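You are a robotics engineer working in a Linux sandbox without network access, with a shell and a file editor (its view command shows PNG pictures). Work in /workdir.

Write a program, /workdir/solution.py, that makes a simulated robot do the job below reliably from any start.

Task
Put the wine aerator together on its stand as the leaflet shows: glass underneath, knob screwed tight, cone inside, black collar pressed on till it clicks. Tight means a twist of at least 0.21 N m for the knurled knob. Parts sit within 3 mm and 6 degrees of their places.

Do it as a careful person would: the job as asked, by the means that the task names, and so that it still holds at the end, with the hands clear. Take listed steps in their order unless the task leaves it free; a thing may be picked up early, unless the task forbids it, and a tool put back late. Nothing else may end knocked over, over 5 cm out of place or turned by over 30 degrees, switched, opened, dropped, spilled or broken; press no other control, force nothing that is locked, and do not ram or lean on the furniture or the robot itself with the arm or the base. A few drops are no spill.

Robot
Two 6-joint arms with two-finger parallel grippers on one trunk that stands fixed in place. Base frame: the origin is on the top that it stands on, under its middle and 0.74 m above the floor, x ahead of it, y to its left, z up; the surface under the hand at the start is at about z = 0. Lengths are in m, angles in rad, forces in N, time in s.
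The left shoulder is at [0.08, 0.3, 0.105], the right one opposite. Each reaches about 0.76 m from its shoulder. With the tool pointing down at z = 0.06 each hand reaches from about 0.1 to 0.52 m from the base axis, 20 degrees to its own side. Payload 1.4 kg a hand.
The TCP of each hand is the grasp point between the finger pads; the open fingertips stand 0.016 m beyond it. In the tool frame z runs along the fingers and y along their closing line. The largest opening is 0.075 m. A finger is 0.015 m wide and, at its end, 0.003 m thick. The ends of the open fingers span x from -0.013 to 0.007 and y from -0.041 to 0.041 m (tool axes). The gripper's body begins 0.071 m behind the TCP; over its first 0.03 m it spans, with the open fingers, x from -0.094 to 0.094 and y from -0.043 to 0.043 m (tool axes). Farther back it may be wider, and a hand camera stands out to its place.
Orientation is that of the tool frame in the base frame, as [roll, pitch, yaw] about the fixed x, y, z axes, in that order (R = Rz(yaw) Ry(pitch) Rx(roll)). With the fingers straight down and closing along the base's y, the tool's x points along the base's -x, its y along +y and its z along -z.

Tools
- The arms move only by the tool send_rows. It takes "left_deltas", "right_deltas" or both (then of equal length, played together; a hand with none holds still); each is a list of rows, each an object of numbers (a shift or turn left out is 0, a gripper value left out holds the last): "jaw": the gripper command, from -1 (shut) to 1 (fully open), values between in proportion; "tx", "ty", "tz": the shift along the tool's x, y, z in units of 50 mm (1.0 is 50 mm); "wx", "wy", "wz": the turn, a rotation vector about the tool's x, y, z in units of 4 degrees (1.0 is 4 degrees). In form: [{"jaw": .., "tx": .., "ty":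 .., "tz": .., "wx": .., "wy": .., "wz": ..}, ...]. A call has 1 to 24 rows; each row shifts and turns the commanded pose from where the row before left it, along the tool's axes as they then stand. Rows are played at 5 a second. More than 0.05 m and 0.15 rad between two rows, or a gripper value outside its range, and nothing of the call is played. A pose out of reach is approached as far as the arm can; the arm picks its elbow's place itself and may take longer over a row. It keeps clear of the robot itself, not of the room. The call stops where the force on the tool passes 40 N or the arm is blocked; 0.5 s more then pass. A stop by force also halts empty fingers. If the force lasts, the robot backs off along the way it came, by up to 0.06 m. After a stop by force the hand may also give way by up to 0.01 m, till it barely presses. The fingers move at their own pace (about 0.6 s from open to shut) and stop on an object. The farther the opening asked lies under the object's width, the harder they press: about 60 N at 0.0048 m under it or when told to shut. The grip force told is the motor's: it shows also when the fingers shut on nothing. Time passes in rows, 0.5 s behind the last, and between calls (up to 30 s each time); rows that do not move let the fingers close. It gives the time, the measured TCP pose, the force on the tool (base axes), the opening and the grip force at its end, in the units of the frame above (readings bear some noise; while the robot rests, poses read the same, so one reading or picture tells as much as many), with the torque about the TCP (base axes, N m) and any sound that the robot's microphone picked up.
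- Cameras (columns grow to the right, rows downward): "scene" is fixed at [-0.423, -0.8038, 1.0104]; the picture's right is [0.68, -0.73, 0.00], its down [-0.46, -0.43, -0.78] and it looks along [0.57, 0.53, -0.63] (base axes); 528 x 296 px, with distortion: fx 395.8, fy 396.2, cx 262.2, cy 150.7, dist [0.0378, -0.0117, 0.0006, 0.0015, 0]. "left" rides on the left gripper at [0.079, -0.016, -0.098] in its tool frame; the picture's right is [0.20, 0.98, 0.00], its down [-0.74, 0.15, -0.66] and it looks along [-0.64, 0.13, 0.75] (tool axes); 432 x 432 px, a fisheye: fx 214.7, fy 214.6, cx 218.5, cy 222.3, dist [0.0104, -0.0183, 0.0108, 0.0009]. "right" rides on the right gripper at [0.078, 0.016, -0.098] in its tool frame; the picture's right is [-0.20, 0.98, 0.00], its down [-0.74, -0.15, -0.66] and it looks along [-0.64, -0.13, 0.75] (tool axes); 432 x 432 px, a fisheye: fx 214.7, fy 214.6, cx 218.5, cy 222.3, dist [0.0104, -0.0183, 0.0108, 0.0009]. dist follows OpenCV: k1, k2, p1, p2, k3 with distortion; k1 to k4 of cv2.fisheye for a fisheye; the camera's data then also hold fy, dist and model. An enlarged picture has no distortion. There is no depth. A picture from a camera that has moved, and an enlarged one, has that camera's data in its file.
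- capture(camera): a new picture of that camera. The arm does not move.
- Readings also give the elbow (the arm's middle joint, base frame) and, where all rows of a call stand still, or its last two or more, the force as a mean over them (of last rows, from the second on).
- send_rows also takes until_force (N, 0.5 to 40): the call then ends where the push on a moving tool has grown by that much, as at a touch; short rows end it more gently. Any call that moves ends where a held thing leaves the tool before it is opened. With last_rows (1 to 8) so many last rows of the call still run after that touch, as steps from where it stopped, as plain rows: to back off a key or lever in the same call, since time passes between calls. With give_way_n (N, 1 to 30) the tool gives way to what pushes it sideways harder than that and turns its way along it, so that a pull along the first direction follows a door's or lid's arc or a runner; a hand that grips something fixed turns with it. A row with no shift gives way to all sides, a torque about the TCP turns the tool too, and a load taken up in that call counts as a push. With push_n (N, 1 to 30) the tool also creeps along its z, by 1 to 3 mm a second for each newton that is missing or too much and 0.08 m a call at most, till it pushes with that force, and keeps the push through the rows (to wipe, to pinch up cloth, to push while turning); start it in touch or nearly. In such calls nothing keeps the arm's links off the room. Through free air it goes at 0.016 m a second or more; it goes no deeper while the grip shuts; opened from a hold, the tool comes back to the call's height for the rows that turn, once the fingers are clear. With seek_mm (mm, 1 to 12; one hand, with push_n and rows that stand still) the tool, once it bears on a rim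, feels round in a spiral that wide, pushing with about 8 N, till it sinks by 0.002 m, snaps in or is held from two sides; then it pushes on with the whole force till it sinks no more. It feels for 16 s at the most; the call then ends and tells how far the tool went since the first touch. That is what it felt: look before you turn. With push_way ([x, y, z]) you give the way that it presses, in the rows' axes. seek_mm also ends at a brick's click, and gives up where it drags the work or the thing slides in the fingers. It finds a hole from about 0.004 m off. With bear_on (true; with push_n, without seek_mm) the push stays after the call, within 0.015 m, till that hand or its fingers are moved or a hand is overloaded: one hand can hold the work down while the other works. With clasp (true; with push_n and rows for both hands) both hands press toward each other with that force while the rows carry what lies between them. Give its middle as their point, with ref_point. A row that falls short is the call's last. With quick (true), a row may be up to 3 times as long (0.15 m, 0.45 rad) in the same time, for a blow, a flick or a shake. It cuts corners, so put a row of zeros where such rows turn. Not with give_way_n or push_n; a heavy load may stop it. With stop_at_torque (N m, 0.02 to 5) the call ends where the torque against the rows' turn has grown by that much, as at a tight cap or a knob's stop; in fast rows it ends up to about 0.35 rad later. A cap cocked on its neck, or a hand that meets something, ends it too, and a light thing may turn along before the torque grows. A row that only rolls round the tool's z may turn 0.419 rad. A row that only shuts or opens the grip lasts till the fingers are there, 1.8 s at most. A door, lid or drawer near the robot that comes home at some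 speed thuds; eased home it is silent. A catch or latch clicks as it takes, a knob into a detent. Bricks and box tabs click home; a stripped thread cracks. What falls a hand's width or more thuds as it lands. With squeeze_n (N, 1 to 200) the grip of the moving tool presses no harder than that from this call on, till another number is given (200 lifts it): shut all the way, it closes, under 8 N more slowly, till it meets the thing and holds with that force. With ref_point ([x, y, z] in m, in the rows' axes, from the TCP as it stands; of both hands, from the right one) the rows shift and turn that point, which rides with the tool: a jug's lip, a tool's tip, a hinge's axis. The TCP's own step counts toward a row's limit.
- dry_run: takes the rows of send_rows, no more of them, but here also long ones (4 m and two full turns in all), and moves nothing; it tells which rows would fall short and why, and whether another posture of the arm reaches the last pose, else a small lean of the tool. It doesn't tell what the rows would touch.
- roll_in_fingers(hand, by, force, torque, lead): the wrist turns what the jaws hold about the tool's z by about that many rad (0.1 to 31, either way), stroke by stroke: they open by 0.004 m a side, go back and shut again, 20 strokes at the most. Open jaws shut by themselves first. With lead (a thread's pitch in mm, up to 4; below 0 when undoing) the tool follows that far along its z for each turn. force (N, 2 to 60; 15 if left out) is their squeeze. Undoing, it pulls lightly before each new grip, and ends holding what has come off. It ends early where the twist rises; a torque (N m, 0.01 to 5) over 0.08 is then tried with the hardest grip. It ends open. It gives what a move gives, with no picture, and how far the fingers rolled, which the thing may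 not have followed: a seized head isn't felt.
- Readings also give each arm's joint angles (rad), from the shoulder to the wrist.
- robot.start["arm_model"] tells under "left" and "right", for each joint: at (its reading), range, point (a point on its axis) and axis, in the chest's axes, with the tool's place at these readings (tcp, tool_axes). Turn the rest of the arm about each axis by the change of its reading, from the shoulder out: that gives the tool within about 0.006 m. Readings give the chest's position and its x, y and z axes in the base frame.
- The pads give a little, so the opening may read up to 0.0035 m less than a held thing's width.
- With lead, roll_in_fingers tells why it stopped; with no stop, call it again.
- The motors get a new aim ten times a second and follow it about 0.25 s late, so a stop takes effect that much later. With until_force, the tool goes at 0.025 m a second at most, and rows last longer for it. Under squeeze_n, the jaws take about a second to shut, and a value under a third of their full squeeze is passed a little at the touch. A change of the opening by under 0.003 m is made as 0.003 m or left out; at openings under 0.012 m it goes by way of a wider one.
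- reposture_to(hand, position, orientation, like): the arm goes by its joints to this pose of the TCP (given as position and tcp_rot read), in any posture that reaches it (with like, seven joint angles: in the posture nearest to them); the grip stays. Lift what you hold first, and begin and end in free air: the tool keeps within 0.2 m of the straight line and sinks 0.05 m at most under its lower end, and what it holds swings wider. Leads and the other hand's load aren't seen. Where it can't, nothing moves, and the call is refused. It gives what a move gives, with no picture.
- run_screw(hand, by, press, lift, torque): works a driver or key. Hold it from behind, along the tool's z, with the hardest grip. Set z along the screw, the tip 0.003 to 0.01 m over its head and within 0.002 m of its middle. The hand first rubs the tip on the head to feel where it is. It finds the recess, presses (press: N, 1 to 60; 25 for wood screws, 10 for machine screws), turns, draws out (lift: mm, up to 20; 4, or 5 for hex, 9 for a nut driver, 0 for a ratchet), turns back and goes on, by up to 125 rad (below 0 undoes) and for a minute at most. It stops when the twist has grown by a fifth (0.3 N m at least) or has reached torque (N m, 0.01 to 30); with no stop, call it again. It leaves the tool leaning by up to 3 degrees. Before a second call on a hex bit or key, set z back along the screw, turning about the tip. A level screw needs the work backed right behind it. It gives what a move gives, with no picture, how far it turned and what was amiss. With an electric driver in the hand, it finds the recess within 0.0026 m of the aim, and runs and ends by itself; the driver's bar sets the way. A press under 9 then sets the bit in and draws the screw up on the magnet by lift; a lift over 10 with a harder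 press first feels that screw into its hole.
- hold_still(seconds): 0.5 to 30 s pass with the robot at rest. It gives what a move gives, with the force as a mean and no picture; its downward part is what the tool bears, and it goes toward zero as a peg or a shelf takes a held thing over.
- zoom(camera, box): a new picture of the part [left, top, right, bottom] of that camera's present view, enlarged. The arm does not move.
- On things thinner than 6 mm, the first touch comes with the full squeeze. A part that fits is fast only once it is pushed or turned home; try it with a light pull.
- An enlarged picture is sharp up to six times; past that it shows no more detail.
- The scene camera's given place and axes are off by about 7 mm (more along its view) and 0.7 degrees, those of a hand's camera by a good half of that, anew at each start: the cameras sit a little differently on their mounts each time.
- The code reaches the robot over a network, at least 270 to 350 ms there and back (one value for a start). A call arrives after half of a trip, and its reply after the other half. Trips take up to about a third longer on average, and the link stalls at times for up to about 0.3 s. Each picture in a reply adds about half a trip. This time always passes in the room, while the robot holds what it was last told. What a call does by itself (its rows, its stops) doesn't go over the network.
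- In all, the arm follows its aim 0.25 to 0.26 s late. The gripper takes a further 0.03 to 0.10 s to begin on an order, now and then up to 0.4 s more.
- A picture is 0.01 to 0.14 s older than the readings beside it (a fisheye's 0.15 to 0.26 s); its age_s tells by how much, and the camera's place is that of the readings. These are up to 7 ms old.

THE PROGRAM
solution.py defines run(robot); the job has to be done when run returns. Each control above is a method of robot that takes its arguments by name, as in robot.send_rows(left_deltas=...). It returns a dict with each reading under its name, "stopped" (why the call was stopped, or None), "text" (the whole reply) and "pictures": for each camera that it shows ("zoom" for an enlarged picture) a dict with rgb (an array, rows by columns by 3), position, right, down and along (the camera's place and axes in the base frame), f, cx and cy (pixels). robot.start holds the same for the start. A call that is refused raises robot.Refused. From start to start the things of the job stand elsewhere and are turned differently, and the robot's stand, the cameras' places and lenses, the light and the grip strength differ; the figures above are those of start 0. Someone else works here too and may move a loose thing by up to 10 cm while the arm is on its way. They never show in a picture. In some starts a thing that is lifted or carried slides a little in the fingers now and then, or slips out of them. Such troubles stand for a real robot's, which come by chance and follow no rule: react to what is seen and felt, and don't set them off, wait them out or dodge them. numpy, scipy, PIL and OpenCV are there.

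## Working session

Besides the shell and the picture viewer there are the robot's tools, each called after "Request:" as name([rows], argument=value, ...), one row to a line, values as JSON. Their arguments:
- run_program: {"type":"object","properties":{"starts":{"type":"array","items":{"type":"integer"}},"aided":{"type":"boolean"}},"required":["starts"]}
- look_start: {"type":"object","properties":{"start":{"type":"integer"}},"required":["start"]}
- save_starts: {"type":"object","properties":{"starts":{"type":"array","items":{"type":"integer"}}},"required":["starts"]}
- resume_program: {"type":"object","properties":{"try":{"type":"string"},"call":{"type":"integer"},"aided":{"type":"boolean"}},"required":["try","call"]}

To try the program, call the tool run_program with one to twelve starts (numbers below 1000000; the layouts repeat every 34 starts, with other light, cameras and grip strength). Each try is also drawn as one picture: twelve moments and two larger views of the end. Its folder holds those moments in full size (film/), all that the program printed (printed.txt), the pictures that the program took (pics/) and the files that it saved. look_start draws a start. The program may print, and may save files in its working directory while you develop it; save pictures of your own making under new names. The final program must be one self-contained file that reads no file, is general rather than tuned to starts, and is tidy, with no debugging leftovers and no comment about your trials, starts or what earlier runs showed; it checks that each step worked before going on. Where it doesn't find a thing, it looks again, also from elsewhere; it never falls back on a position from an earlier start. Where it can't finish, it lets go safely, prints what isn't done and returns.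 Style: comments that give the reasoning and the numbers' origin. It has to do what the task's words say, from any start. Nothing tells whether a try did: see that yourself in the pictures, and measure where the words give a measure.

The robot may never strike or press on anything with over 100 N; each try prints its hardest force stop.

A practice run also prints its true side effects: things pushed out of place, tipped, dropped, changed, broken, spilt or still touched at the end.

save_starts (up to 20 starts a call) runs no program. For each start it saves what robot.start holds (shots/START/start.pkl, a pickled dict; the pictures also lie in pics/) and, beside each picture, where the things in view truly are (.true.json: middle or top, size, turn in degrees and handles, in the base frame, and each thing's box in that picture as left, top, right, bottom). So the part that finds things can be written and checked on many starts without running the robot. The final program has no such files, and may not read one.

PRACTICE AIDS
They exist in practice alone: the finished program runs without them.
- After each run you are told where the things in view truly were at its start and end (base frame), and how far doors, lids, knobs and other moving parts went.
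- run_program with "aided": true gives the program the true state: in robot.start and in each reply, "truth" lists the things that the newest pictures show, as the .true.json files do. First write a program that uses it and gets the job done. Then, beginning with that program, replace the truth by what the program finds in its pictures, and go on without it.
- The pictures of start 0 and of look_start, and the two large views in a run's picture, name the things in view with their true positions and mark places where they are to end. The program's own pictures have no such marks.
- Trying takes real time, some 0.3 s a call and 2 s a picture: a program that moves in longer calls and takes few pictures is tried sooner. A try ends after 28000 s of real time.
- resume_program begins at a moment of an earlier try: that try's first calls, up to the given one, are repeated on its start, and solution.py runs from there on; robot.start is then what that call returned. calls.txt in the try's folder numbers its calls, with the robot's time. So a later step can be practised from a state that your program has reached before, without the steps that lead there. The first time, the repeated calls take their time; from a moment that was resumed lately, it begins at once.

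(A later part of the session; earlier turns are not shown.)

View /workdir/tmp/survey1.png

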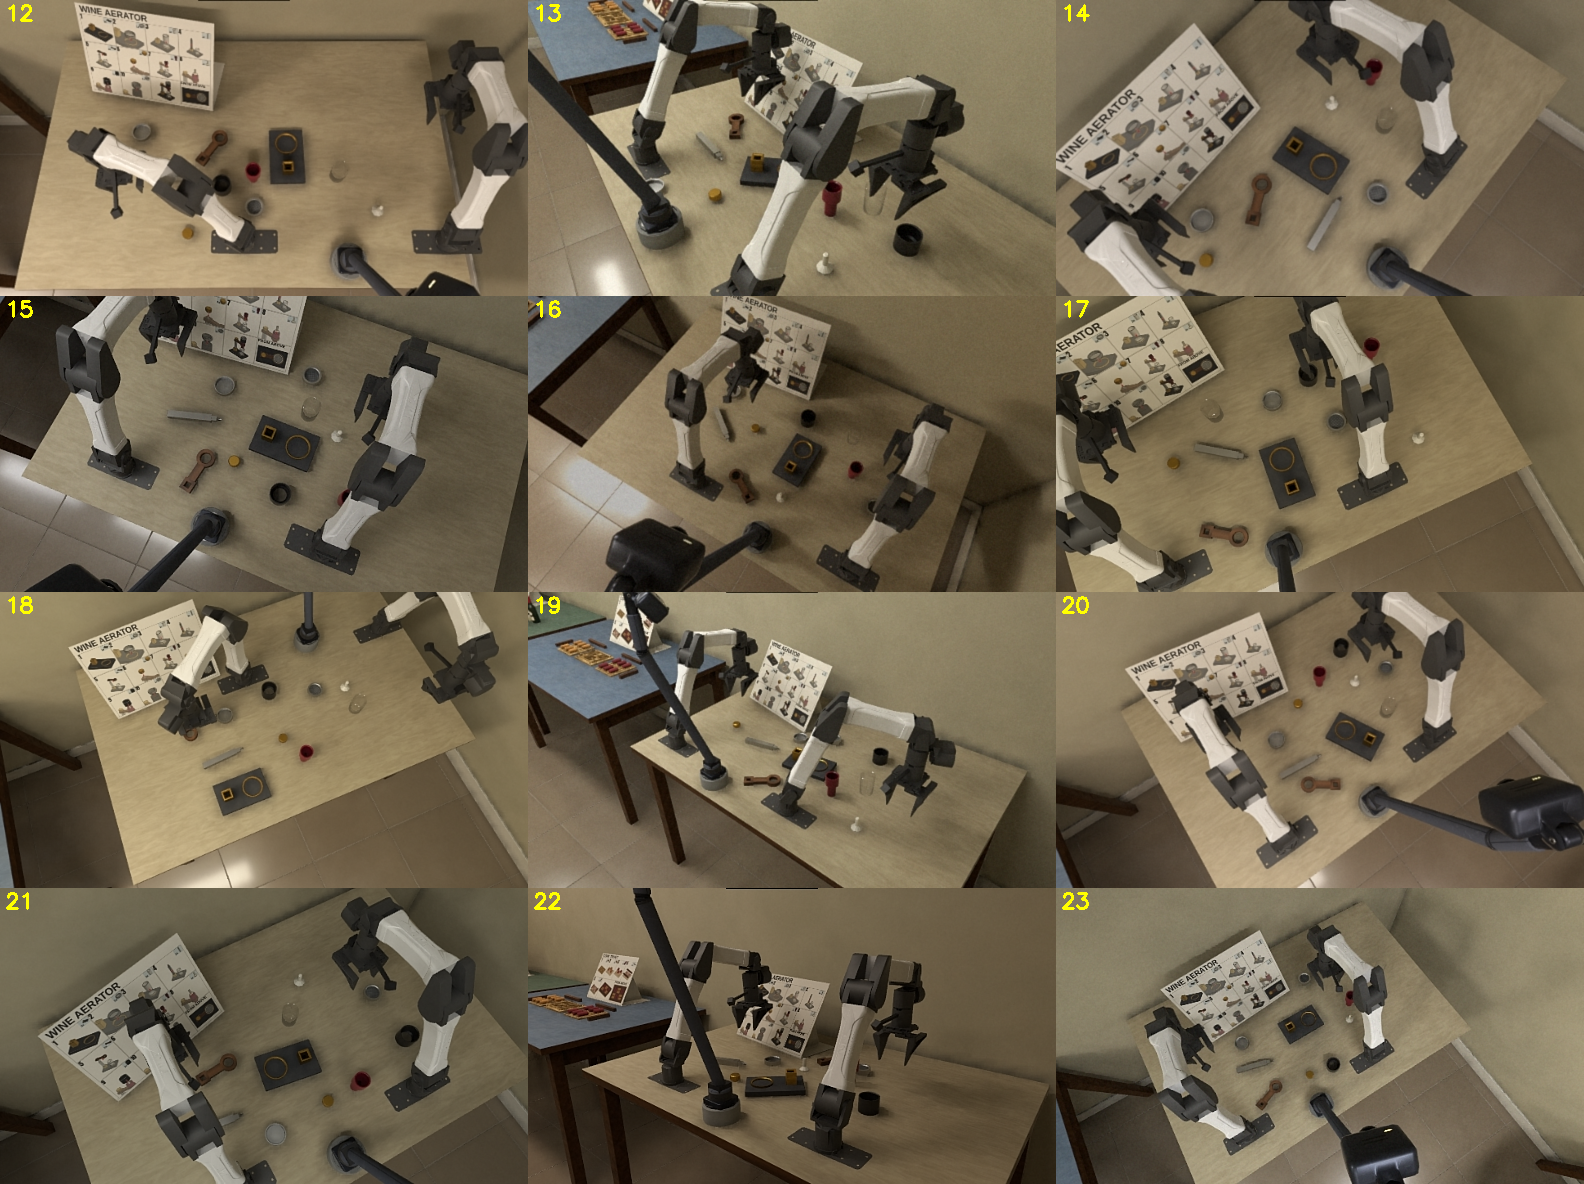

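View /workdir/tmp/survey2.png

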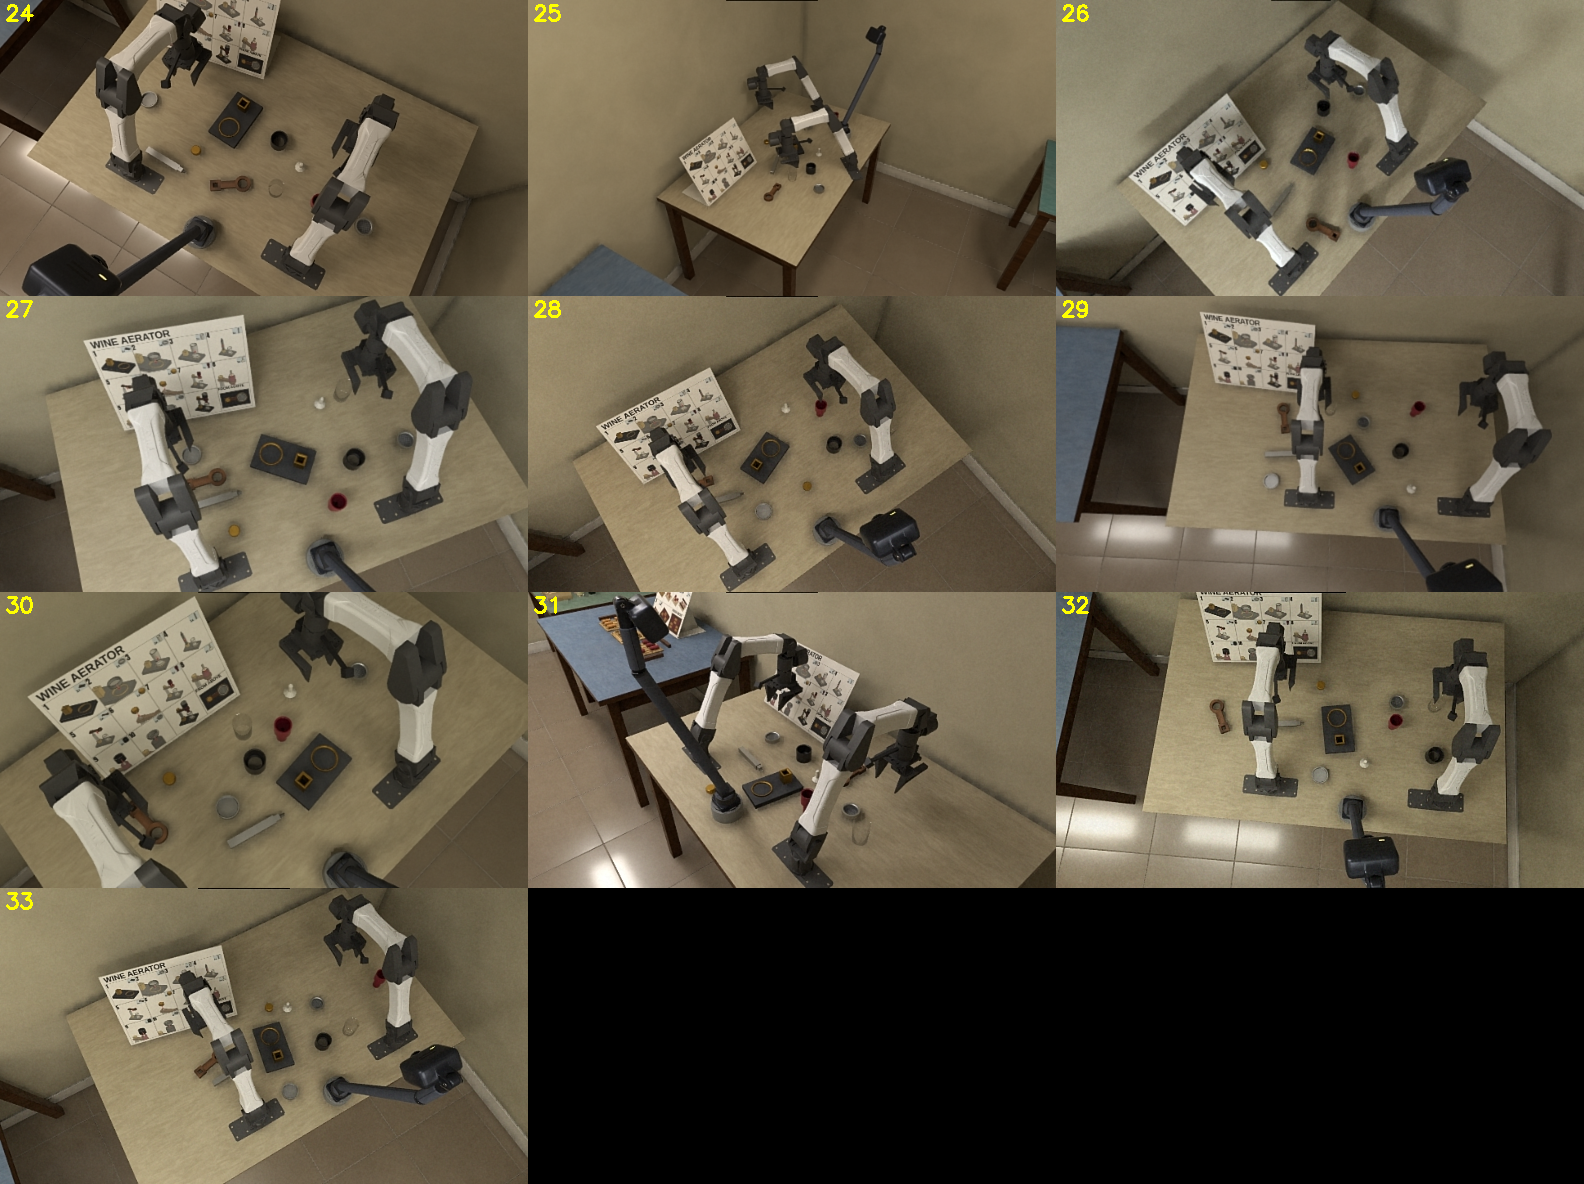

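```bash
cd /workdir; cat runs/005_start10/printed.txt | head -40; cat > solution.py <<'E'
import numpy as np, cv2
def run(robot):
    # leaflet corners in scene picture 30
    p=robot.start['pictures']['scene']
    c=np.array([[28,104],[197,4],[240,107],[97,195]],float)
    out=np.zeros((1200,1600,3),np.float32); w=np.zeros((1200,1600,1),np.float32)
    def und(u): 
        K=np.array([[p['f'],0,p['cx']],[0,p['fy'],p['cy']],[0,0,1]])
        return cv2.undistortPoints(u.reshape(-1,1,2),K,p['dist']).reshape(-1,2)
    H=cv2.getPerspectiveTransform(np.float32([[0,0],[1600,0],[1600,1200],[0,1200]]),np.float32(und(c)))
    for x in range(20,240,70):
        for y in range(0,200,38):
            r=robot.zoom(camera="scene", box=[x,y,x+80,y+45])
            z=r['pictures']['zoom']
            R0=np.array([p['right'],p['down'],p['along']]); R1=np.array([z['right'],z['down'],z['along']])
            K=np.array([[z['f'],0,z['cx']],[0,z['f'],z['cy']],[0,0,1]])
            M=K@R1@R0.T@H
            out+=cv2.warpPerspective(z['rgb'].astype(np.float32),M,(1600,1200),flags=cv2.WARP_INVERSE_MAP|cv2.INTER_LINEAR)
            w[...,0]+=cv2.warpPerspective(np.ones(z['rgb'].shape[:2],np.float32),M,(1600,1200),flags=cv2.WARP_INVERSE_MAP|cv2.INTER_LINEAR)
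    cv2.imwrite('leaflet.png',np.clip(1.25*out/np.maximum(w,1e-3),0,255).astype(np.uint8)[:,:,::-1])
E
```

```text
6.61 times; it has an f, cx and cy of its own
3.23 times; it has an f, cx and cy of its own
{'position': array([0.321, 0.279, 0.214]), 'right': array([-0.2073,  0.9782, -0.01  ]), 'down': array([0.7404, 0.1636, 0.6519]), 'along': array([ 0.6393,  0.1278, -0.7583]), 'f': 694.2, 'cx': 490.4, 'cy': 504.6, 'age_s': 0.191} (432, 432, 3)
0.47 times; it has an f, cx and cy of its own
{'position': array([0.321, 0.279, 0.214]), 'right': array([-0.2073,  0.9782, -0.01  ]), 'down': array([0.7404, 0.1636, 0.6519]), 'along': array([ 0.6393,  0.1278, -0.7583]), 'f': 100.7, 'cx': 215.8, 'cy': 215.8, 'age_s': 0.17} (432, 432, 3)
dict_keys(['stopped', 'text', '0.47 times; it has an f, cx and cy of its own', 'pictures'])
clock: 5.0
left_position: [0.3989, 0.2951, 0.1431]
left_tcp_rot: [-3.129, 0.009, -3.136]
left_wrist_force: [-4.0, -0.4, -2.9]
left_wrist_torque: [-0.01, -0.07, 0.0]
left_gripper_width: 0.075
left_grasp_force: 0.0
left_joint angles: [0.007, 0.436, 0.0, 1.216, 1.48, 1.559, 0.012]
left_elbow: [0.1919, 0.2992, 0.3441]
right_position: [0.3963, -0.2942, 0.122]
right_tcp_rot: [3.128, -0.031, 3.14]
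right_wrist_force: [-0.2, -0.3, 0.3]
right_wrist_torque: [-0.01, 0.03, -0.01]
right_gripper_width: 0.075
right_grasp_force: 0.0
right_joint angles: [0.009, 0.456, 0.0, 1.281, 1.436, 1.557, 0.01]
right_elbow: [0.1961, -0.2989, 0.3421]
left joints allow a turn about the tool's z of: [2.094, -2.094]
chest position: [-0.0001, -0.0002, 0.105]
chest axes: [[1.0, 0.0, 0.0], [0.0, 1.0, 0.0], [0.0, 0.0, 1.0]]
dict_keys(['stopped', 'text', 'clock', 'left_position', 'left_tcp_rot', 'left_wrist_force', 'left_wrist_torque', 'left_gripper_width', 'left_grasp_force', 'left_joint angles', 'left_elbow', 'right_position', 'right_tcp_rot', 'right_wrist_force', 'right_wrist_torque', 'right_gripper_width', 'right_grasp_force', 'right_joint angles', 'right_elbow', "left joints allow a turn about the tool's z of", 'chest position', 'chest axes', 'pictures']) dict_keys([])
left hand would fall short: row 1, 2 (row 1: joint 4 at its end (1 is at the shoulder); short by 0.015 m and 0.0 rad; no clear posture reaches the last pose from here)
dict_keys(['stopped', 'text', 'left hand would fall short', 'pictures'])
clock: 6.7
left_position: [0.3992, 0.2947, 0.143]
left_tcp_rot: [-3.129, 0.009, -3.138]
left_wrist_force: [-4.4, 0.3, -1.7]
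left_mean force: [-4.24, -0.03, -1.79]
left_wrist_torque: [0.02, -0.05, 0.01]
left_gripper_width: 0.075
left_grasp_force: 0.0
left_joint angles: [0.009, 0.438, 0.0, 1.216, 1.478, 1.559, 0.012]
left_elbow: [0.1919, 0.2992, 0.3441]
right_position: [0.3963, -0.2942, 0.1219]
```

Request:
run_program(starts=[30])

```text
start 30: the program ran to its end; ended at 13 s after 24 calls; force stops 0; side effects: none; picture: runs/006_start30/film.png
truly, at the start (base frame, m): slate base middle [0.228, -0.128, 0.03], turned -83.0 degrees; drip dish middle [0.307, 0.102, 0.009], turned -83.0 degrees; small tasting glass middle [0.436, -0.063, 0.037], turned 14.0 degrees; square column middle [0.216, 0.083, 0.01], turned 77.0 degrees; wooden arm middle [0.416, 0.277, 0.008], turned -175.0 degrees; aerator body middle [0.357, -0.132, 0.043], turned 68.0 degrees; spreader cone middle [0.439, -0.241, 0.023], turned 27.0 degrees; sediment sieve middle [0.353, -0.423, 0.012], turned 15.0 degrees; knurled knob middle [0.464, 0.167, 0.011], turned -131.0 degrees; pouring collar middle [0.347, -0.027, 0.022], turned -152.0 degrees; wine aerator leaflet middle [0.64, 0.071, 0.133], turned -94.0 degrees
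truly, at the end (base frame, m): slate base middle [0.228, -0.128, 0.03], turned -83.0 degrees; drip dish middle [0.307, 0.102, 0.009], turned -83.0 degrees; small tasting glass middle [0.436, -0.063, 0.037], turned 14.0 degrees; square column middle [0.216, 0.083, 0.01], turned 77.0 degrees; wooden arm middle [0.416, 0.277, 0.008], turned -175.0 degrees; aerator body middle [0.357, -0.132, 0.043], turned 68.0 degrees; spreader cone middle [0.439, -0.241, 0.023], turned 27.0 degrees; sediment sieve middle [0.353, -0.423, 0.012], turned 15.0 degrees; knurled knob middle [0.464, 0.167, 0.011], turned -131.0 degrees; pouring collar middle [0.347, -0.027, 0.022], turned -152.0 degrees; wine aerator leaflet middle [0.64, 0.071, 0.133], turned -94.0 degrees
```

View /workdir/runs/006_start30/leaflet.png

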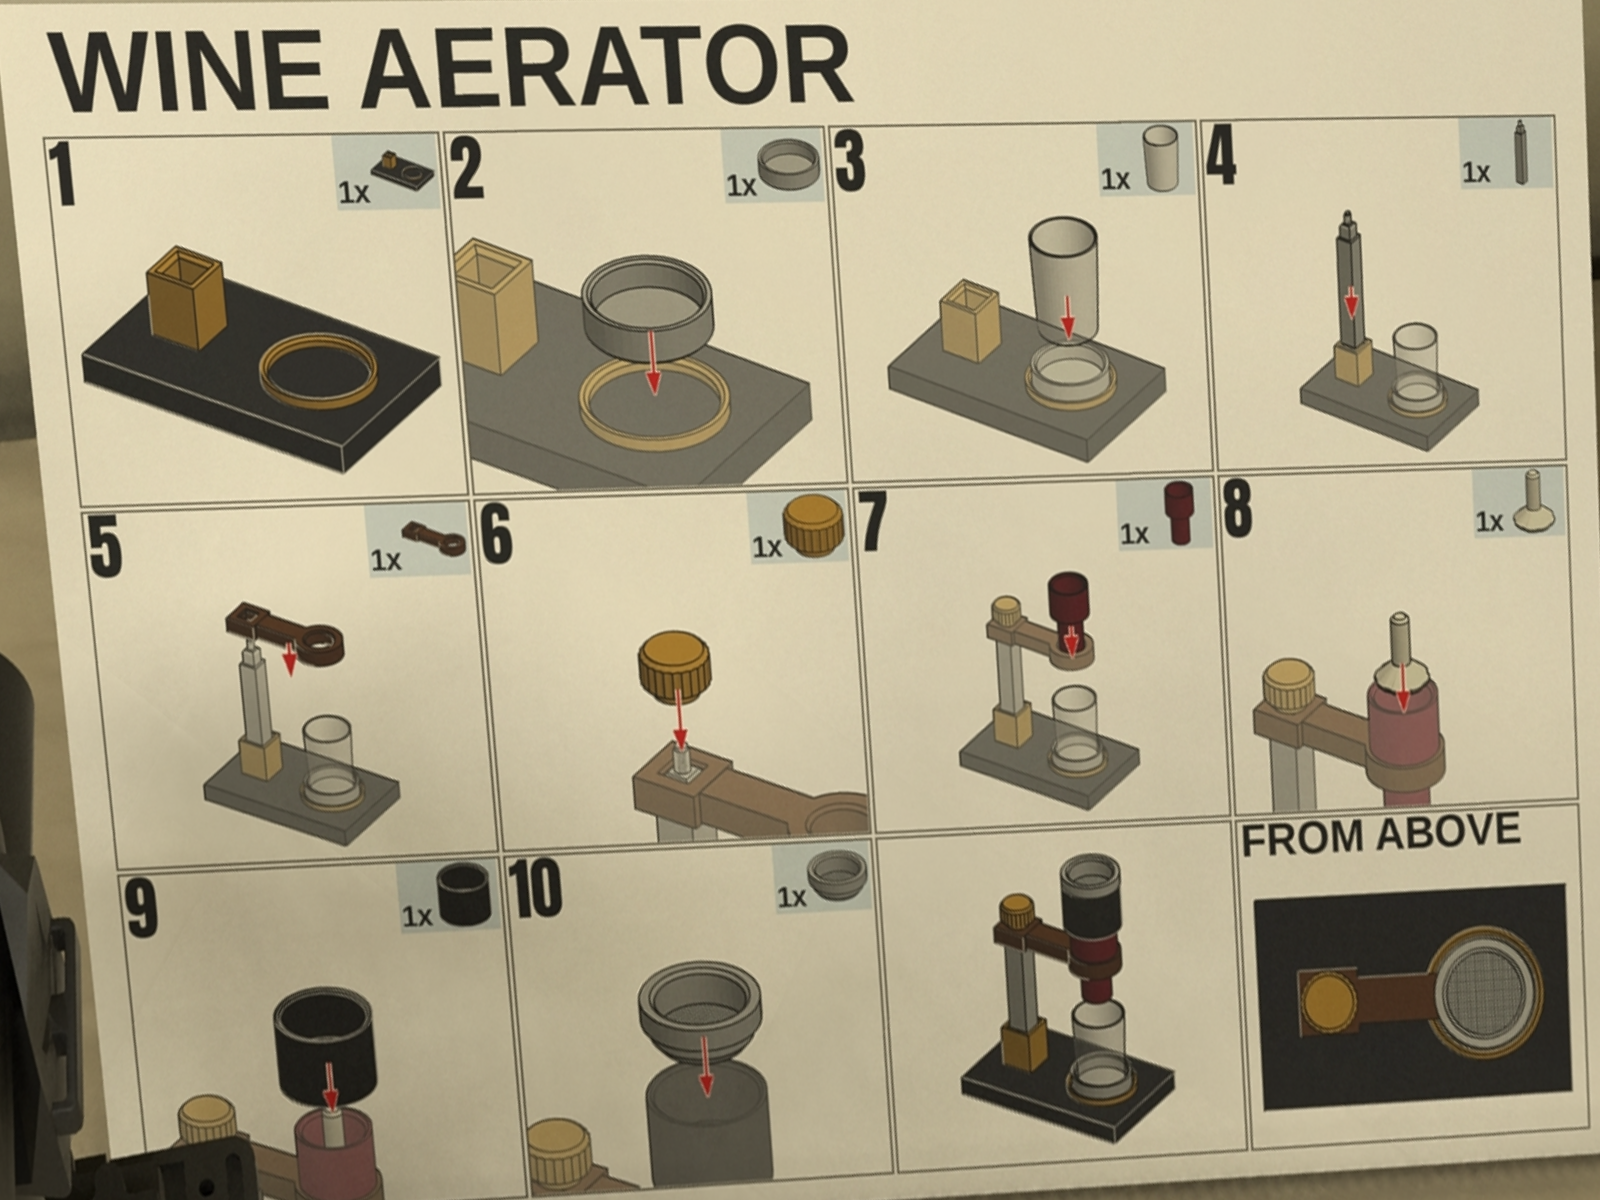

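```bash
cd /workdir; which gcc g++ cc clang; python3 --version; cat > lay.py <<'E'
import json, numpy as np, pickle
short={'slate base':'base','drip dish':'dish','small tasting glass':'glass','square column':'column','wooden arm':'arm','knurled knob':'knob','aerator body':'body','spreader cone':'cone','pouring collar':'collar','sediment sieve':'sieve','wine aerator leaflet':'leaflet'}
def truth(s):
    T={}
    for c in ('scene','left','right'):
        for t in json.load(open(f'/workdir/shots/{s}/pics/000_{c}.true.json'))['things']:
            T[short.get(t['name'],t['name'])]=t
    return T
if __name__=='__main__':
  print('   ',' '.join(f'{k:8s}' for k in short.values()))
  for s in range(40):
    T=truth(s)
    o=[]
    for k in short.values():
        if k not in T: o.append('  --    '); continue
        c=np.array(T[k]['centre'][:2])
        o.append('%3d/%3d '%(100*np.linalg.norm(c-[.06,.3]),100*np.linalg.norm(c-[.06,-.3])))
    b=T['base']
    print('%2d '%s,' '.join(o),b['centre'][:2],b['yaw'],[k for k in T if k not in short.values()],[k for k in T if T[k]['tilt']!=0 and k!='column'], {k:T[k]['size'] for k in T if T[k]['size']!=truth(0)[k]['size']})
E
python3 lay.py
```

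```text
Python 3.13.15
    base     dish     glass    column   arm      knob     body     cone     collar   sieve    leaflet 
 0   40/ 43   21/ 64   62/ 31   19/ 45   39/ 25   13/ 48   48/ 19   70/ 51   82/ 38   51/ 33   51/ 79  [0.355, 0.024] -62.0 [] [] {}
 1   54/ 17   38/ 21   95/ 62   31/ 31   28/ 39   46/ 33   62/ 43   54/ 34   53/ 51   72/ 49   32/ 67  [0.216, -0.221] 55.0 [] [] {}
 2   44/ 43   33/ 66   37/ 32   24/ 61   17/ 43   38/ 58   76/ 36   55/ 31   60/ 10   68/ 40   56/ 82  [0.379, -0.008] -113.0 [] [] {}
 3   28/ 35   34/ 55   67/ 30   20/ 61   31/ 67   52/ 21   46/ 31   60/ 23   49/ 40   73/ 19   58/ 80  [0.175, 0.039] -90.0 [] [] {}
 4   35/ 30   37/ 65   39/ 45   12/ 52   20/ 56   36/ 52   60/ 39   53/ 26   48/ 37   71/ 52   57/ 82  [0.199, -0.025] -18.0 [] [] {}
 5   40/ 39   32/ 74   71/ 37   20/ 57   16/ 44   29/ 31   48/ 26   76/ 34   52/ 34   55/ 15   52/ 81  [0.319, -0.006] -1.0 [] [] {}
 6   38/ 31   32/ 47   54/ 18   20/ 62   47/ 48   32/ 57   78/ 25   53/ 30   74/ 44   56/ 37   57/ 77  [0.238, -0.046] -167.0 [] [] {}
 7   42/ 32   49/ 52   60/ 30   26/ 47   31/ 54   24/ 37   75/ 45   56/ 17   77/ 22   63/ 43   62/ 71  [0.281, -0.061] 147.0 [] [] {}
 8   35/ 38   40/ 83   48/ 49   19/ 66   37/ 68   42/ 61   60/ 49   54/ 12   55/ 39   64/ 37   56/ 89  [0.275, 0.017] -70.0 [] [] {}
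 9   61/ 26   65/ 40   53/ 10   29/ 40   29/ 31   47/ 52   68/ 11   91/ 33   46/ 35   78/ 31   67/ 65  [0.322, -0.259] 84.0 [] [] {}
10   27/ 42   53/ 78   52/ 32   20/ 62   37/ 64   45/ 58   43/ 31   48/ 13   44/ 43   41/ 23   67/ 66  [0.232, 0.084] 140.0 [] [] {}
11   49/ 34   30/ 69   72/ 32   23/ 48   25/ 35   43/ 55   76/ 18   74/ 22   41/ 21   67/ 42   61/ 68  [0.346, -0.102] 82.0 [] [] {}
12   29/ 53   49/100   35/ 37   28/ 83   31/ 76   16/ 76   19/ 60   41/ 21   18/ 69   10/ 57   64/106  [0.327, 0.168] 1.0 [] [] {}
13   38/ 42   14/ 45   65/ 40   17/ 57   29/ 67   27/ 35   55/ 33   61/ 19   74/ 38    --      49/ 73  [0.331, 0.032] -40.0 [] [] {}
14   46/ 33   37/ 63   61/ 17   31/ 33   36/ 48   29/ 64   73/ 30   64/ 33   77/ 22   43/ 18   59/ 69  [0.324, -0.088] -173.0 [] [] {}
15   46/ 30   37/ 54   55/ 38   24/ 51   21/ 40   31/ 33   62/ 14   62/ 32   45/ 18   61/ 50   52/ 71  [0.295, -0.1] -90.0 [] [] {}
16   37/ 40   39/ 78   60/ 46   23/ 68   16/ 45   29/ 59   56/ 31   31/ 31   47/ 54   63/ 22   57/ 84  [0.308, 0.02] -1.0 [] [] {}
17   41/ 24   55/ 38   46/ 50   35/ 44   16/ 43   30/ 57   84/ 39   78/ 19   67/ 37   61/ 21   57/ 74  [0.193, -0.09] -4.0 [] [] {}
18   87/ 44   73/ 17   37/ 44   82/ 32   85/ 27   62/ 29   64/ 39   30/ 39   53/ 11   39/ 28   90/ 32  [0.475, -0.467] 89.0 [] [] {}
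19   56/ 24   50/ 41   79/ 28   35/ 38   43/ 17   26/ 57   68/ 16   82/ 23   82/ 44   64/ 43   55/ 69  [0.288, -0.212] -81.0 [] [] {}
20   41/ 26   34/ 54   56/ 18   24/ 46   21/ 41   47/ 48   57/ 45   61/ 34   73/ 47   71/ 31   56/ 75  [0.22, -0.088] 27.0 [] [] {}
21   37/ 39   17/ 45   52/ 43   18/ 60   34/ 60   34/ 27   44/ 18   66/ 49   67/ 15   72/ 32   53/ 82  [0.301, 0.012] 81.0 [] [] {}
22   33/ 34   35/ 55   54/ 23   21/ 61   56/ 54   20/ 46   57/ 36   43/ 46   62/ 21   62/ 46   54/ 79  [0.221, 0.003] 132.0 [] [] {}
23   50/ 34   37/ 57   91/ 41   27/ 50   16/ 46   33/ 28   70/ 26   64/ 19   43/ 17   71/ 47   58/ 65  [0.348, -0.109] -90.0 [] [] {}
24   38/ 51   26/ 74   47/ 23   11/ 53   32/ 31   21/ 48   61/ 19   55/ 31   49/ 39   77/ 25   57/ 83  [0.386, 0.097] 176.0 [] [] {}
25   39/ 43   27/ 76   35/ 70   44/ 63   49/ 84   54/ 49    --      21/ 46   24/ 62   45/ 20   74/ 89  [0.347, 0.026] -88.0 [] [] {}
26   45/ 34   32/ 64   76/ 50   25/ 50   17/ 43   41/ 53   45/ 19   85/ 31   65/ 35   77/ 32   50/ 74  [0.319, -0.078] 103.0 [] [] {}
27   38/ 39   35/ 66   67/ 38   20/ 56   27/ 61   13/ 51   39/ 22   61/ 40   52/ 19   69/ 18   57/ 76  [0.308, 0.001] 52.0 [] [] {}
28   40/ 44   20/ 46   74/ 18   25/ 60   36/ 70   35/ 28   64/ 33   62/ 45   55/ 20   62/ 14   56/ 78  [0.362, 0.028] -68.0 [] [] {}
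29   23/ 46   16/ 75   37/ 65   20/ 73   35/ 79   47/ 61   56/ 41   40/ 20   41/ 31   38/ 50   59/ 98  [0.225, 0.139] 35.0 [] [] {}
30   45/ 24   31/ 47   52/ 44   26/ 41   35/ 67   42/ 61   52/ 34   66/ 38   43/ 39   78/ 31   62/ 68  [0.228, -0.128] -83.0 [] [] {}
31   32/ 31   28/ 59   66/ 19   19/ 48   55/ 40   19/ 41   48/ 19   44/ 35   38/ 46   59/ 24   51/ 76  [0.173, -0.007] 171.0 [] [] {}
32   32/ 43   18/ 42   68/ 35   23/ 62   32/ 85   42/ 59   50/ 31   35/ 28   60/ 16   56/ 38   57/ 88  [0.292, 0.071] 10.0 [] [] {}
33   27/ 46   15/ 44   49/ 17   19/ 62   26/ 70   43/ 49   72/ 24   45/ 42   38/ 27   50/ 32   53/ 83  [0.265, 0.113] -12.0 [] [] {}
34   40/ 43   21/ 64   62/ 31   19/ 45   39/ 25   13/ 48   48/ 19   70/ 51   82/ 38   51/ 33   51/ 79  [0.355, 0.024] -62.0 [] [] {}
35   54/ 17   38/ 21   95/ 62   31/ 31   28/ 39   46/ 33   62/ 43   54/ 34   53/ 51   72/ 49   32/ 67  [0.216, -0.221] 55.0 [] [] {}
36   44/ 43   33/ 66   37/ 32   24/ 61   17/ 43   38/ 58   76/ 36   55/ 31   60/ 10   68/ 40   56/ 82  [0.379, -0.008] -113.0 [] [] {}
37   28/ 35   34/ 55   67/ 30   20/ 61   31/ 67   52/ 21   46/ 31   60/ 23   49/ 40   73/ 19   58/ 80  [0.175, 0.039] -90.0 [] [] {}
38   35/ 30   37/ 65   39/ 45   12/ 52   20/ 56   36/ 52   60/ 39   53/ 26   48/ 37   71/ 52   57/ 82  [0.199, -0.025] -18.0 [] [] {}
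39   40/ 39   32/ 74   71/ 37   20/ 57   16/ 44   29/ 31   48/ 26   76/ 34   52/ 34   55/ 15   52/ 81  [0.319, -0.006] -1.0 [] [] {}which: no gcc in (/usr/local/sbin:/usr/local/bin:/usr/sbin:/usr/bin:/sbin:/bin)
which: no g++ in (/usr/local/sbin:/usr/local/bin:/usr/sbin:/usr/bin:/sbin:/bin)
which: no cc in (/usr/local/sbin:/usr/local/bin:/usr/sbin:/usr/bin:/sbin:/bin)
which: no clang in (/usr/local/sbin:/usr/local/bin:/usr/sbin:/usr/bin:/sbin:/bin)
```

```bash
cd /workdir; mkdir -p src exp; cat > src/kin.py <<'E'
import numpy as np
import cv2
from scipy.spatial.transform import Rotation

UP = np.array([0.0, 0.0, 1.0])

def unit(v):
    v = np.asarray(v, float)
    return v / np.maximum(np.linalg.norm(v, axis=-1, keepdims=True), 1e-12)

def rot(v):
    return Rotation.from_rotvec(v).as_matrix()

def rotvec(R):
    return Rotation.from_matrix(R).as_rotvec()

def pose(R=np.eye(3), p=(0, 0, 0)):
    R, p = np.asarray(R, float), np.asarray(p, float)
    T = np.zeros(np.broadcast_shapes(R.shape[:-2], p.shape[:-1]) + (4, 4))
    T[..., :3, :3], T[..., :3, 3], T[..., 3, 3] = R, p, 1
    return T

def inv(T):
    Rt = np.swapaxes(T[..., :3, :3], -1, -2)
    return pose(Rt, -(Rt @ T[..., :3, 3:])[..., 0])

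def apply(T, P):
    return np.asarray(P) @ np.swapaxes(T[..., :3, :3], -1, -2) + (T[:3, 3] if T.ndim == 2 else T[..., None, :3, 3])

def turn(axis, a):
    a = np.asarray(a, float)
    i, j = (axis + 1) % 3, (axis + 2) % 3
    T = np.zeros(a.shape + (4, 4))
    T[..., axis, axis] = T[..., 3, 3] = 1
    T[..., i, i] = T[..., j, j] = np.cos(a)
    T[..., j, i] = np.sin(a)
    T[..., i, j] = -np.sin(a)
    return T

def shift(x=0.0, y=0.0, z=0.0):
    return pose(p=(x, y, z))

SIDE = {"left": 1, "right": -1}
UPPER, FORE, FORE_UP, WRIST = 0.264, 0.245, 0.06, 0.0739
TCP_OFF = np.array([0.044, 0.0, 0.1662])
Q_LOW = np.array([-2.583, -1.536, 0.035, -1.536, -1.536, -2.059])
Q_HIGH = np.array([3.019, 2.059, 3.054, 1.536, 1.536, 2.059])

def links(hand, q):
    q = np.asarray(q, float)
    s = SIDE[hand]
    a = shift(0.06, 0.3 * s, 0.105) @ turn(2, -s * q[..., 0]) @ shift(0.02) @ turn(1, q[..., 1])
    b = a @ shift(z=UPPER) @ turn(1, q[..., 2])
    c = b @ shift(-FORE_UP, 0, FORE) @ turn(1, q[..., 3])
    d = c @ shift(z=WRIST) @ turn(0, -s * q[..., 4])
    e = d @ turn(2, -s * q[..., 5]) @ pose(p=TCP_OFF)
    return a, b, c, d, e

def fk(hand, q):
    return links(hand, q)[-1]

def ik(hand, T):
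    s = SIDE[hand]
    R = T[..., :3, :3]
    w = T[..., :3, 3] - R @ TCP_OFF - [0.06, 0.3 * s, 0.105]
    yaw = np.arctan2(w[..., 1], w[..., 0])
    R = turn(2, -yaw)[..., :3, :3] @ R
    side = -np.arcsin(np.clip(R[..., 1, 2], -1, 1))
    pitch = np.arctan2(R[..., 0, 2], R[..., 2, 2]) % (2 * np.pi)
    roll = np.arctan2(R[..., 1, 0], R[..., 1, 1])
    r = np.hypot(w[..., 0], w[..., 1]) - 0.02 - WRIST * np.sin(pitch)
    z = w[..., 2] - WRIST * np.cos(pitch)
    fore = np.hypot(FORE, FORE_UP)
    c = (r * r + z * z - UPPER ** 2 - fore ** 2) / (2 * UPPER * fore)
    bend = np.arccos(np.clip(c, -1, 1))
    q1 = np.arctan2(r, z) - np.arctan2(fore * np.sin(bend), UPPER + fore * np.cos(bend))
    q2 = bend + np.arctan2(FORE_UP, FORE)
    q = np.stack([-s * yaw, q1, q2, pitch - q1 - q2, -s * side, -s * roll], -1)
    margin = np.minimum(q - Q_LOW, Q_HIGH - q).min(-1)
    return q, np.minimum(margin, np.where(c < 1, bend - 0.3, 0.7 - c))

def read_pose(r, hand):
    return pose(Rotation.from_euler("xyz", r[hand + "_tcp_rot"]).as_matrix(), r[hand + "_position"])

def read_joints(r, hand):
    return np.array(r[hand + "_joint angles"])[[0, 1, 3, 4, 5, 6]] - [0, 0, 0, 0, np.pi / 2, 0]
E
cat > t.py <<'E'
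import sys; sys.path.insert(0,'src')
from kin import *
import pickle
np.set_printoptions(precision=4,suppress=True,linewidth=150)
for s in (0,1,12,18,19):
    d=pickle.load(open(f'shots/{s}/start.pkl','rb'))
    for h in SIDE:
        q=read_joints(d,h); T=read_pose(d,h); F=fk(h,q)
        print(s,h,q,(inv(T)@F)[:3,3],rotvec((inv(T)@F)[:3,:3]),ik(h,T)[0]-q)
        p=d['pictures'][h]; C=pose(np.array([p['right'],p['down'],p['along']]).T,p['position']); M=inv(T)@C
        print('    cam',M[:3,3],rotvec(M[:3,:3]),p['f'],p['cx'],p['cy'],p['dist'])
E
python3 t.py
```

```text
0 left [ 0.009   0.438   1.328   1.379  -0.0118  0.01  ] [0.0003 0.0003 0.    ] [ 0.0002 -0.0005  0.0006] [ 0.0009  0.0018 -0.0025  0.0012  0.0002  0.0015]
    cam [ 0.0786 -0.0159 -0.0971] [-0.5989 -0.4893  1.3029] 214.7 218.5 222.3 [ 0.0104 -0.0183  0.0108  0.0009]
0 right [ 0.009   0.456   1.286   1.424  -0.0088  0.012 ] [0.0001 0.     0.0001] [ 0.0001  0.0015 -0.0006] [-0.0002 -0.0012  0.0009 -0.0012 -0.0001  0.0004]
    cam [ 0.0793  0.0166 -0.0984] [-0.5146 -0.632   1.69  ] 214.7 218.5 222.3 [ 0.0104 -0.0183  0.0108  0.0009]
1 left [ 0.012  -0.37    1.939   1.066  -0.0068  0.012 ] [-0.0001  0.0001 -0.0001] [-0.0002  0.0006  0.0016] [-0.0002 -0.0006  0.0009 -0.0009 -0.0003  0.0015]
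    cam [ 0.0792 -0.0163 -0.0978] [-0.6019 -0.4876  1.305 ] 214.7 218.5 222.3 [ 0.0104 -0.0183  0.0108  0.0009]
1 right [ 0.01    0.445   1.288   1.41   -0.0118  0.009 ] [-0.     -0.0002 -0.0002] [-0.0002 -0.0005  0.0006] [ 0.0008  0.0003  0.0005 -0.0003  0.0002  0.0002]
    cam [ 0.0782  0.0152 -0.0985] [-0.5174 -0.6317  1.6894] 214.7 218.5 222.3 [ 0.0104 -0.0183  0.0108  0.0009]
12 left [-1.086   0.38    1.421   1.326   0.0092 -1.079 ] [ 0.0003  0.0003 -0.0006] [-0.0016 -0.0008 -0.0015] [ 0.0012  0.001   0.0009 -0.0002 -0.0001 -0.0003]
    cam [ 0.0782 -0.0161 -0.0972] [-0.5997 -0.4883  1.3027] 214.7 218.5 222.3 [ 0.0104 -0.0183  0.0108  0.0009]
12 right [ 0.01    0.454   1.29    1.419  -0.0108  0.01  ] [0.     0.0002 0.0001] [0.     0.0005 0.0004] [-0.0005 -0.0005  0.0004 -0.0004  0.     -0.0009]
    cam [ 0.0795  0.0172 -0.0984] [-0.5147 -0.6341  1.6892] 214.7 218.5 222.3 [ 0.0104 -0.0183  0.0108  0.0009]
18 left [ 0.009   0.436   1.335   1.388  -0.0038  0.014 ] [ 0.0002 -0.0002 -0.0006] [-0.0001 -0.0005  0.0006] [-0.0005  0.0011  0.0008 -0.0014 -0.      0.0001]
    cam [ 0.0785 -0.0163 -0.0975] [-0.6008 -0.4862  1.3048] 214.7 218.5 222.3 [ 0.0104 -0.0183  0.0108  0.0009]
18 right [-1.026   0.03    1.792   1.323   0.0032 -1.031 ] [-0.0002 -0.0006 -0.0002] [ 0.0003 -0.0005  0.0006] [ 0.0007 -0.0019  0.0028 -0.0004  0.0003  0.0001]
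    cam [ 0.0788  0.0168 -0.0986] [-0.5152 -0.6302  1.6904] 214.7 218.5 222.3 [ 0.0104 -0.0183  0.0108  0.0009]
19 left [ 0.009   0.438   1.326   1.389  -0.0118  0.01  ] [ 0.0001 -0.0001 -0.0002] [-0.0009  0.0015  0.0006] [-0.0008 -0.001   0.0018 -0.0023 -0.0009 -0.0002]
    cam [ 0.0791 -0.016  -0.0974] [-0.5993 -0.4881  1.3041] 214.7 218.5 222.3 [ 0.0104 -0.0183  0.0108  0.0009]
19 right [-1.084   0.382   1.396   1.356   0.0052 -1.079 ] [-0.0001 -0.0002 -0.0002] [ 0.0006 -0.001  -0.0006] [ 0.0002  0.0002  0.0009 -0.0001  0.0006  0.0008]
    cam [ 0.0788  0.0151 -0.0987] [-0.5156 -0.6326  1.6889] 214.7 218.5 222.3 [ 0.0104 -0.0183  0.0108  0.0009]
```

```bash
cd /workdir; cat > exp/common.py <<'E'
np.set_printoptions(precision=4,suppress=True,linewidth=170)
def down(hand,p,tilt=0,roll=0,side=0):
    yaw=np.arctan2(p[1]-0.3*SIDE[hand],p[0]-0.06)
    return pose((turn(2,yaw)@turn(1,np.pi-np.radians(tilt))@turn(0,np.radians(side))@turn(2,np.radians(roll)))[:3,:3],p)
def row(A,B):
    D=inv(A)@B; t=D[:3,3]/0.05; w=rotvec(D[:3,:3])/np.radians(4)
    return dict(zip(('tx','ty','tz','wx','wy','wz'),map(float,[*t,*w])))
def line(A,B,step=0.03,astep=0.12):
    w=rotvec(A[:3,:3].T@B[:3,:3]); d=B[:3,3]-A[:3,3]
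    n=int(max(1,np.ceil(np.linalg.norm(d)/step),np.ceil(np.linalg.norm(w)/astep)))
    return [pose(A[:3,:3]@rot(w*k/n),A[:3,3]+d*k/n) for k in range(1,n+1)]
def err(A,B):
    return np.r_[1000*(B[:3,3]-A[:3,3]),np.degrees(rotvec(B[:3,:3]@A[:3,:3].T))].round(1)
E
cat > exp/e1.py <<'E'
def run(robot):
    h='right'
    cmd=read_pose(robot.start,h)
    def go(T,tag='',**k):
        nonlocal cmd
        P=[cmd]+line(cmd,T)
        rows=[row(a,b) for a,b in zip(P,P[1:])]
        r=robot.send_rows(right_deltas=rows,**k); cmd=T
        M=read_pose(r,h)
        print(tag,r['clock'],'err',err(T,M),'dq',(read_joints(r,h)-ik(h,T)[0]).round(3),'fk',err(M,fk(h,read_joints(r,h)))[:3],r['right_wrist_force'],r['stopped'])
        return r
    go(cmd,'zero')
    go(shift(z=0.02)@cmd,'up20')
    for i in range(2): go(cmd,'zero')
    for i in range(8): go(shift(z=-0.001)@cmd,'dn1')
    for i in range(8): go(shift(y=0.001)@cmd,'y1')
    for i in range(8): go(shift(y=-0.001)@cmd,'y-1')
    for i in range(8): go(shift(x=-0.001)@cmd,'x-1')
    for i in range(8): go(shift(x=0.001)@cmd,'x1')
    for a in [((.35,-.2,.22),30,0,0),((.35,-.2,.22),30,40,20),((.35,0,.25),40,-40,-20),((.5,-.1,.25),40,0,0),((.25,-.2,.15),0,0,0),((.4,-.3,.12),0,0,0)]:
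        go(down(h,*a),str(a)); go(cmd,'zero')
E
cat > mk.sh <<'E'
#!/bin/bash
# usage: mk.sh files...  -> solution.py
cat "$@" > solution.py
E
chmod +x mk.sh; ./mk.sh src/kin.py exp/common.py exp/e1.py
```

```text
(no output)
```

Request:
run_program(starts=[27], aided=true)

```text
start 27: the program ran to its end; ended at 70 s after 56 calls; force stops 0; side effects: none; picture: runs/007_start27/film.png
truly, at the start (base frame, m): slate base middle [0.308, 0.001, 0.03], turned 52.0 degrees; drip dish middle [0.416, 0.262, 0.009], turned -53.0 degrees; small tasting glass middle [0.447, -0.255, 0.037], turned 16.0 degrees; square column middle [0.258, 0.233, 0.01], turned 87.0 degrees; wooden arm middle [0.326, 0.249, 0.008], turned -93.0 degrees; aerator body middle [0.124, -0.085, 0.043], turned 115.0 degrees; spreader cone middle [0.443, -0.179, 0.023], turned -122.0 degrees; sediment sieve middle [0.234, -0.374, 0.012], turned -33.0 degrees; knurled knob middle [0.156, 0.211, 0.011], turned 92.0 degrees; pouring collar middle [0.231, -0.197, 0.022], turned 49.0 degrees; wine aerator leaflet middle [0.632, 0.214, 0.133], turned -99.0 degrees
truly, at the end (base frame, m): slate base middle [0.308, 0.001, 0.03], turned 52.0 degrees; drip dish middle [0.416, 0.262, 0.009], turned -53.0 degrees; small tasting glass middle [0.447, -0.255, 0.037], turned 16.0 degrees; square column middle [0.258, 0.233, 0.01], turned 87.0 degrees; wooden arm middle [0.326, 0.249, 0.008], turned -93.0 degrees; aerator body middle [0.124, -0.085, 0.043], turned 115.0 degrees; spreader cone middle [0.443, -0.179, 0.023], turned -122.0 degrees; sediment sieve middle [0.234, -0.374, 0.012], turned -33.0 degrees; knurled knob middle [0.156, 0.211, 0.011], turned 92.0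 degrees; pouring collar middle [0.231, -0.197, 0.022], turned 49.0 degrees; wine aerator leaflet middle [0.632, 0.214, 0.133], turned -99.0 degrees
0.007] fk [ 0.4 -0.2  0.3] [-2.0, -0.6, -1.5] None
x1 42.0 err [-5.4  1.9 -2.2 -0.   1.1 -0.2] dq [ 0.005 -0.004  0.017  0.005 -0.     0.007] fk [ 0.3 -0.1  0.4] [-1.5, -0.1, -1.1] None
x1 43.0 err [-5.3  1.4 -1.2 -0.   0.8 -0.1] dq [ 0.005 -0.007  0.017  0.003 -0.     0.006] fk [0.7 0.4 0.2] [-6.5, 0.2, -3.0] None
x1 44.1 err [-4.6  1.5 -0.3 -0.   0.5 -0.1] dq [ 0.005 -0.013  0.02   0.001 -0.     0.006] fk [-0.4  0.3  0.5] [-3.1, 0.9, -1.9] None
x1 45.1 err [-3.8  1.5  0.6 -0.   0.1 -0.2] dq [ 0.005 -0.016  0.02  -0.002 -0.     0.006] fk [-0.4  0.4  0.3] [-3.4, -0.6, -1.3] None
x1 46.1 err [-3.3  1.5  1.  -0.  -0.  -0.2] dq [ 0.005 -0.013  0.015 -0.003 -0.     0.006] fk [ 0.3  0.4 -0. ] [-4.2, 0.9, -1.6] None
((0.35, -0.2, 0.22), 30, 0, 0) 48.2 err [-1.3 -1.   0.6 -0.   0.9  0. ] dq [-0.006  0.008 -0.014  0.019 -0.007 -0.003] fk [ 0.1 -0.3  0.1] [0.8, -0.8, 0.2] None
zero 49.2 err [-1.4 -0.9  0.6  0.   0.8  0.1] dq [-0.006  0.008 -0.014  0.019 -0.007 -0.003] fk [ 0.2 -0.4  0.1] [1.9, -0.4, 2.3] None
((0.35, -0.2, 0.22), 30, 40, 20) 51.5 err [ 1.5  0.4  1.5  0.6 -0.5  0.2] dq [-0.004 -0.007  0.003 -0.013 -0.008 -0.005] fk [-0.   0.3  0.4] [0.1, -1.3, -1.0] None
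zero 52.7 err [ 1.4  0.4  1.5  0.6 -0.5  0.2] dq [-0.004 -0.007  0.003 -0.013 -0.008 -0.005] fk [0.1 0.3 0.4] [-0.4, -2.0, -0.9] None
((0.35, 0, 0.25), 40, -40, -20) 57.2 err [ 2.5 -3.1  0.3  0.3 -0.4 -0.7] dq [-0.01  -0.012  0.017 -0.014  0.003  0.005] fk [-0.1 -0.5 -0.2] [-5.1, -3.9, -5.5] None
zero 58.3 err [ 1.6 -2.5  0.3  0.3 -0.4 -0.6] dq [-0.006 -0.012  0.017 -0.014  0.003  0.005] fk [-0.4  0.  -0.2] [-2.0, -2.8, -2.4] None
((0.5, -0.1, 0.25), 40, 0, 0) 61.3 err [-2.1  2.9  4.2  0.5 -0.7  0.9] dq [ 0.004 -0.015  0.01  -0.01  -0.011 -0.007] fk [-0.2 -0.   0.3] [1.5, 0.6, 0.6] None
zero 62.4 err [-2.   2.6  4.   0.5 -0.7  0.9] dq [ 0.002 -0.015  0.01  -0.01  -0.011 -0.007] fk [ 0.1 -0.6  0.5] [-1.2, -1.2, -0.5] None
((0.25, -0.2, 0.15), 0, 0, 0) 65.2 err [ 2.7  1.   0.   0.5 -0.3 -0. ] dq [-0.006  0.003 -0.004 -0.008 -0.005 -0.005] fk [ 0.2 -0.4 -0.1] [3.2, 1.0, 1.4] None
zero 66.3 err [ 2.4  0.9  0.   0.5 -0.2 -0. ] dq [-0.004  0.003 -0.004 -0.006 -0.005 -0.003] fk [-0.2 -0.1  0. ] [2.0, 0.9, 1.3] None
((0.4, -0.3, 0.12), 0, 0, 0) 68.5 err [-0.9  1.3  0.5 -0.2 -0.6  0.7] dq [ 0.007 -0.013  0.015 -0.013  0.003 -0.005] fk [ 0.3  0.3 -0. ] [-7.5, 0.7, -4.0] None
zero 69.6 err [-0.4  0.9  0.6 -0.3 -0.7  0.7] dq [ 0.005 -0.013  0.015 -0.014  0.005 -0.005] fk [ 0.  -0.3 -0.2] [-4.3, 1.4, -2.1] None
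```

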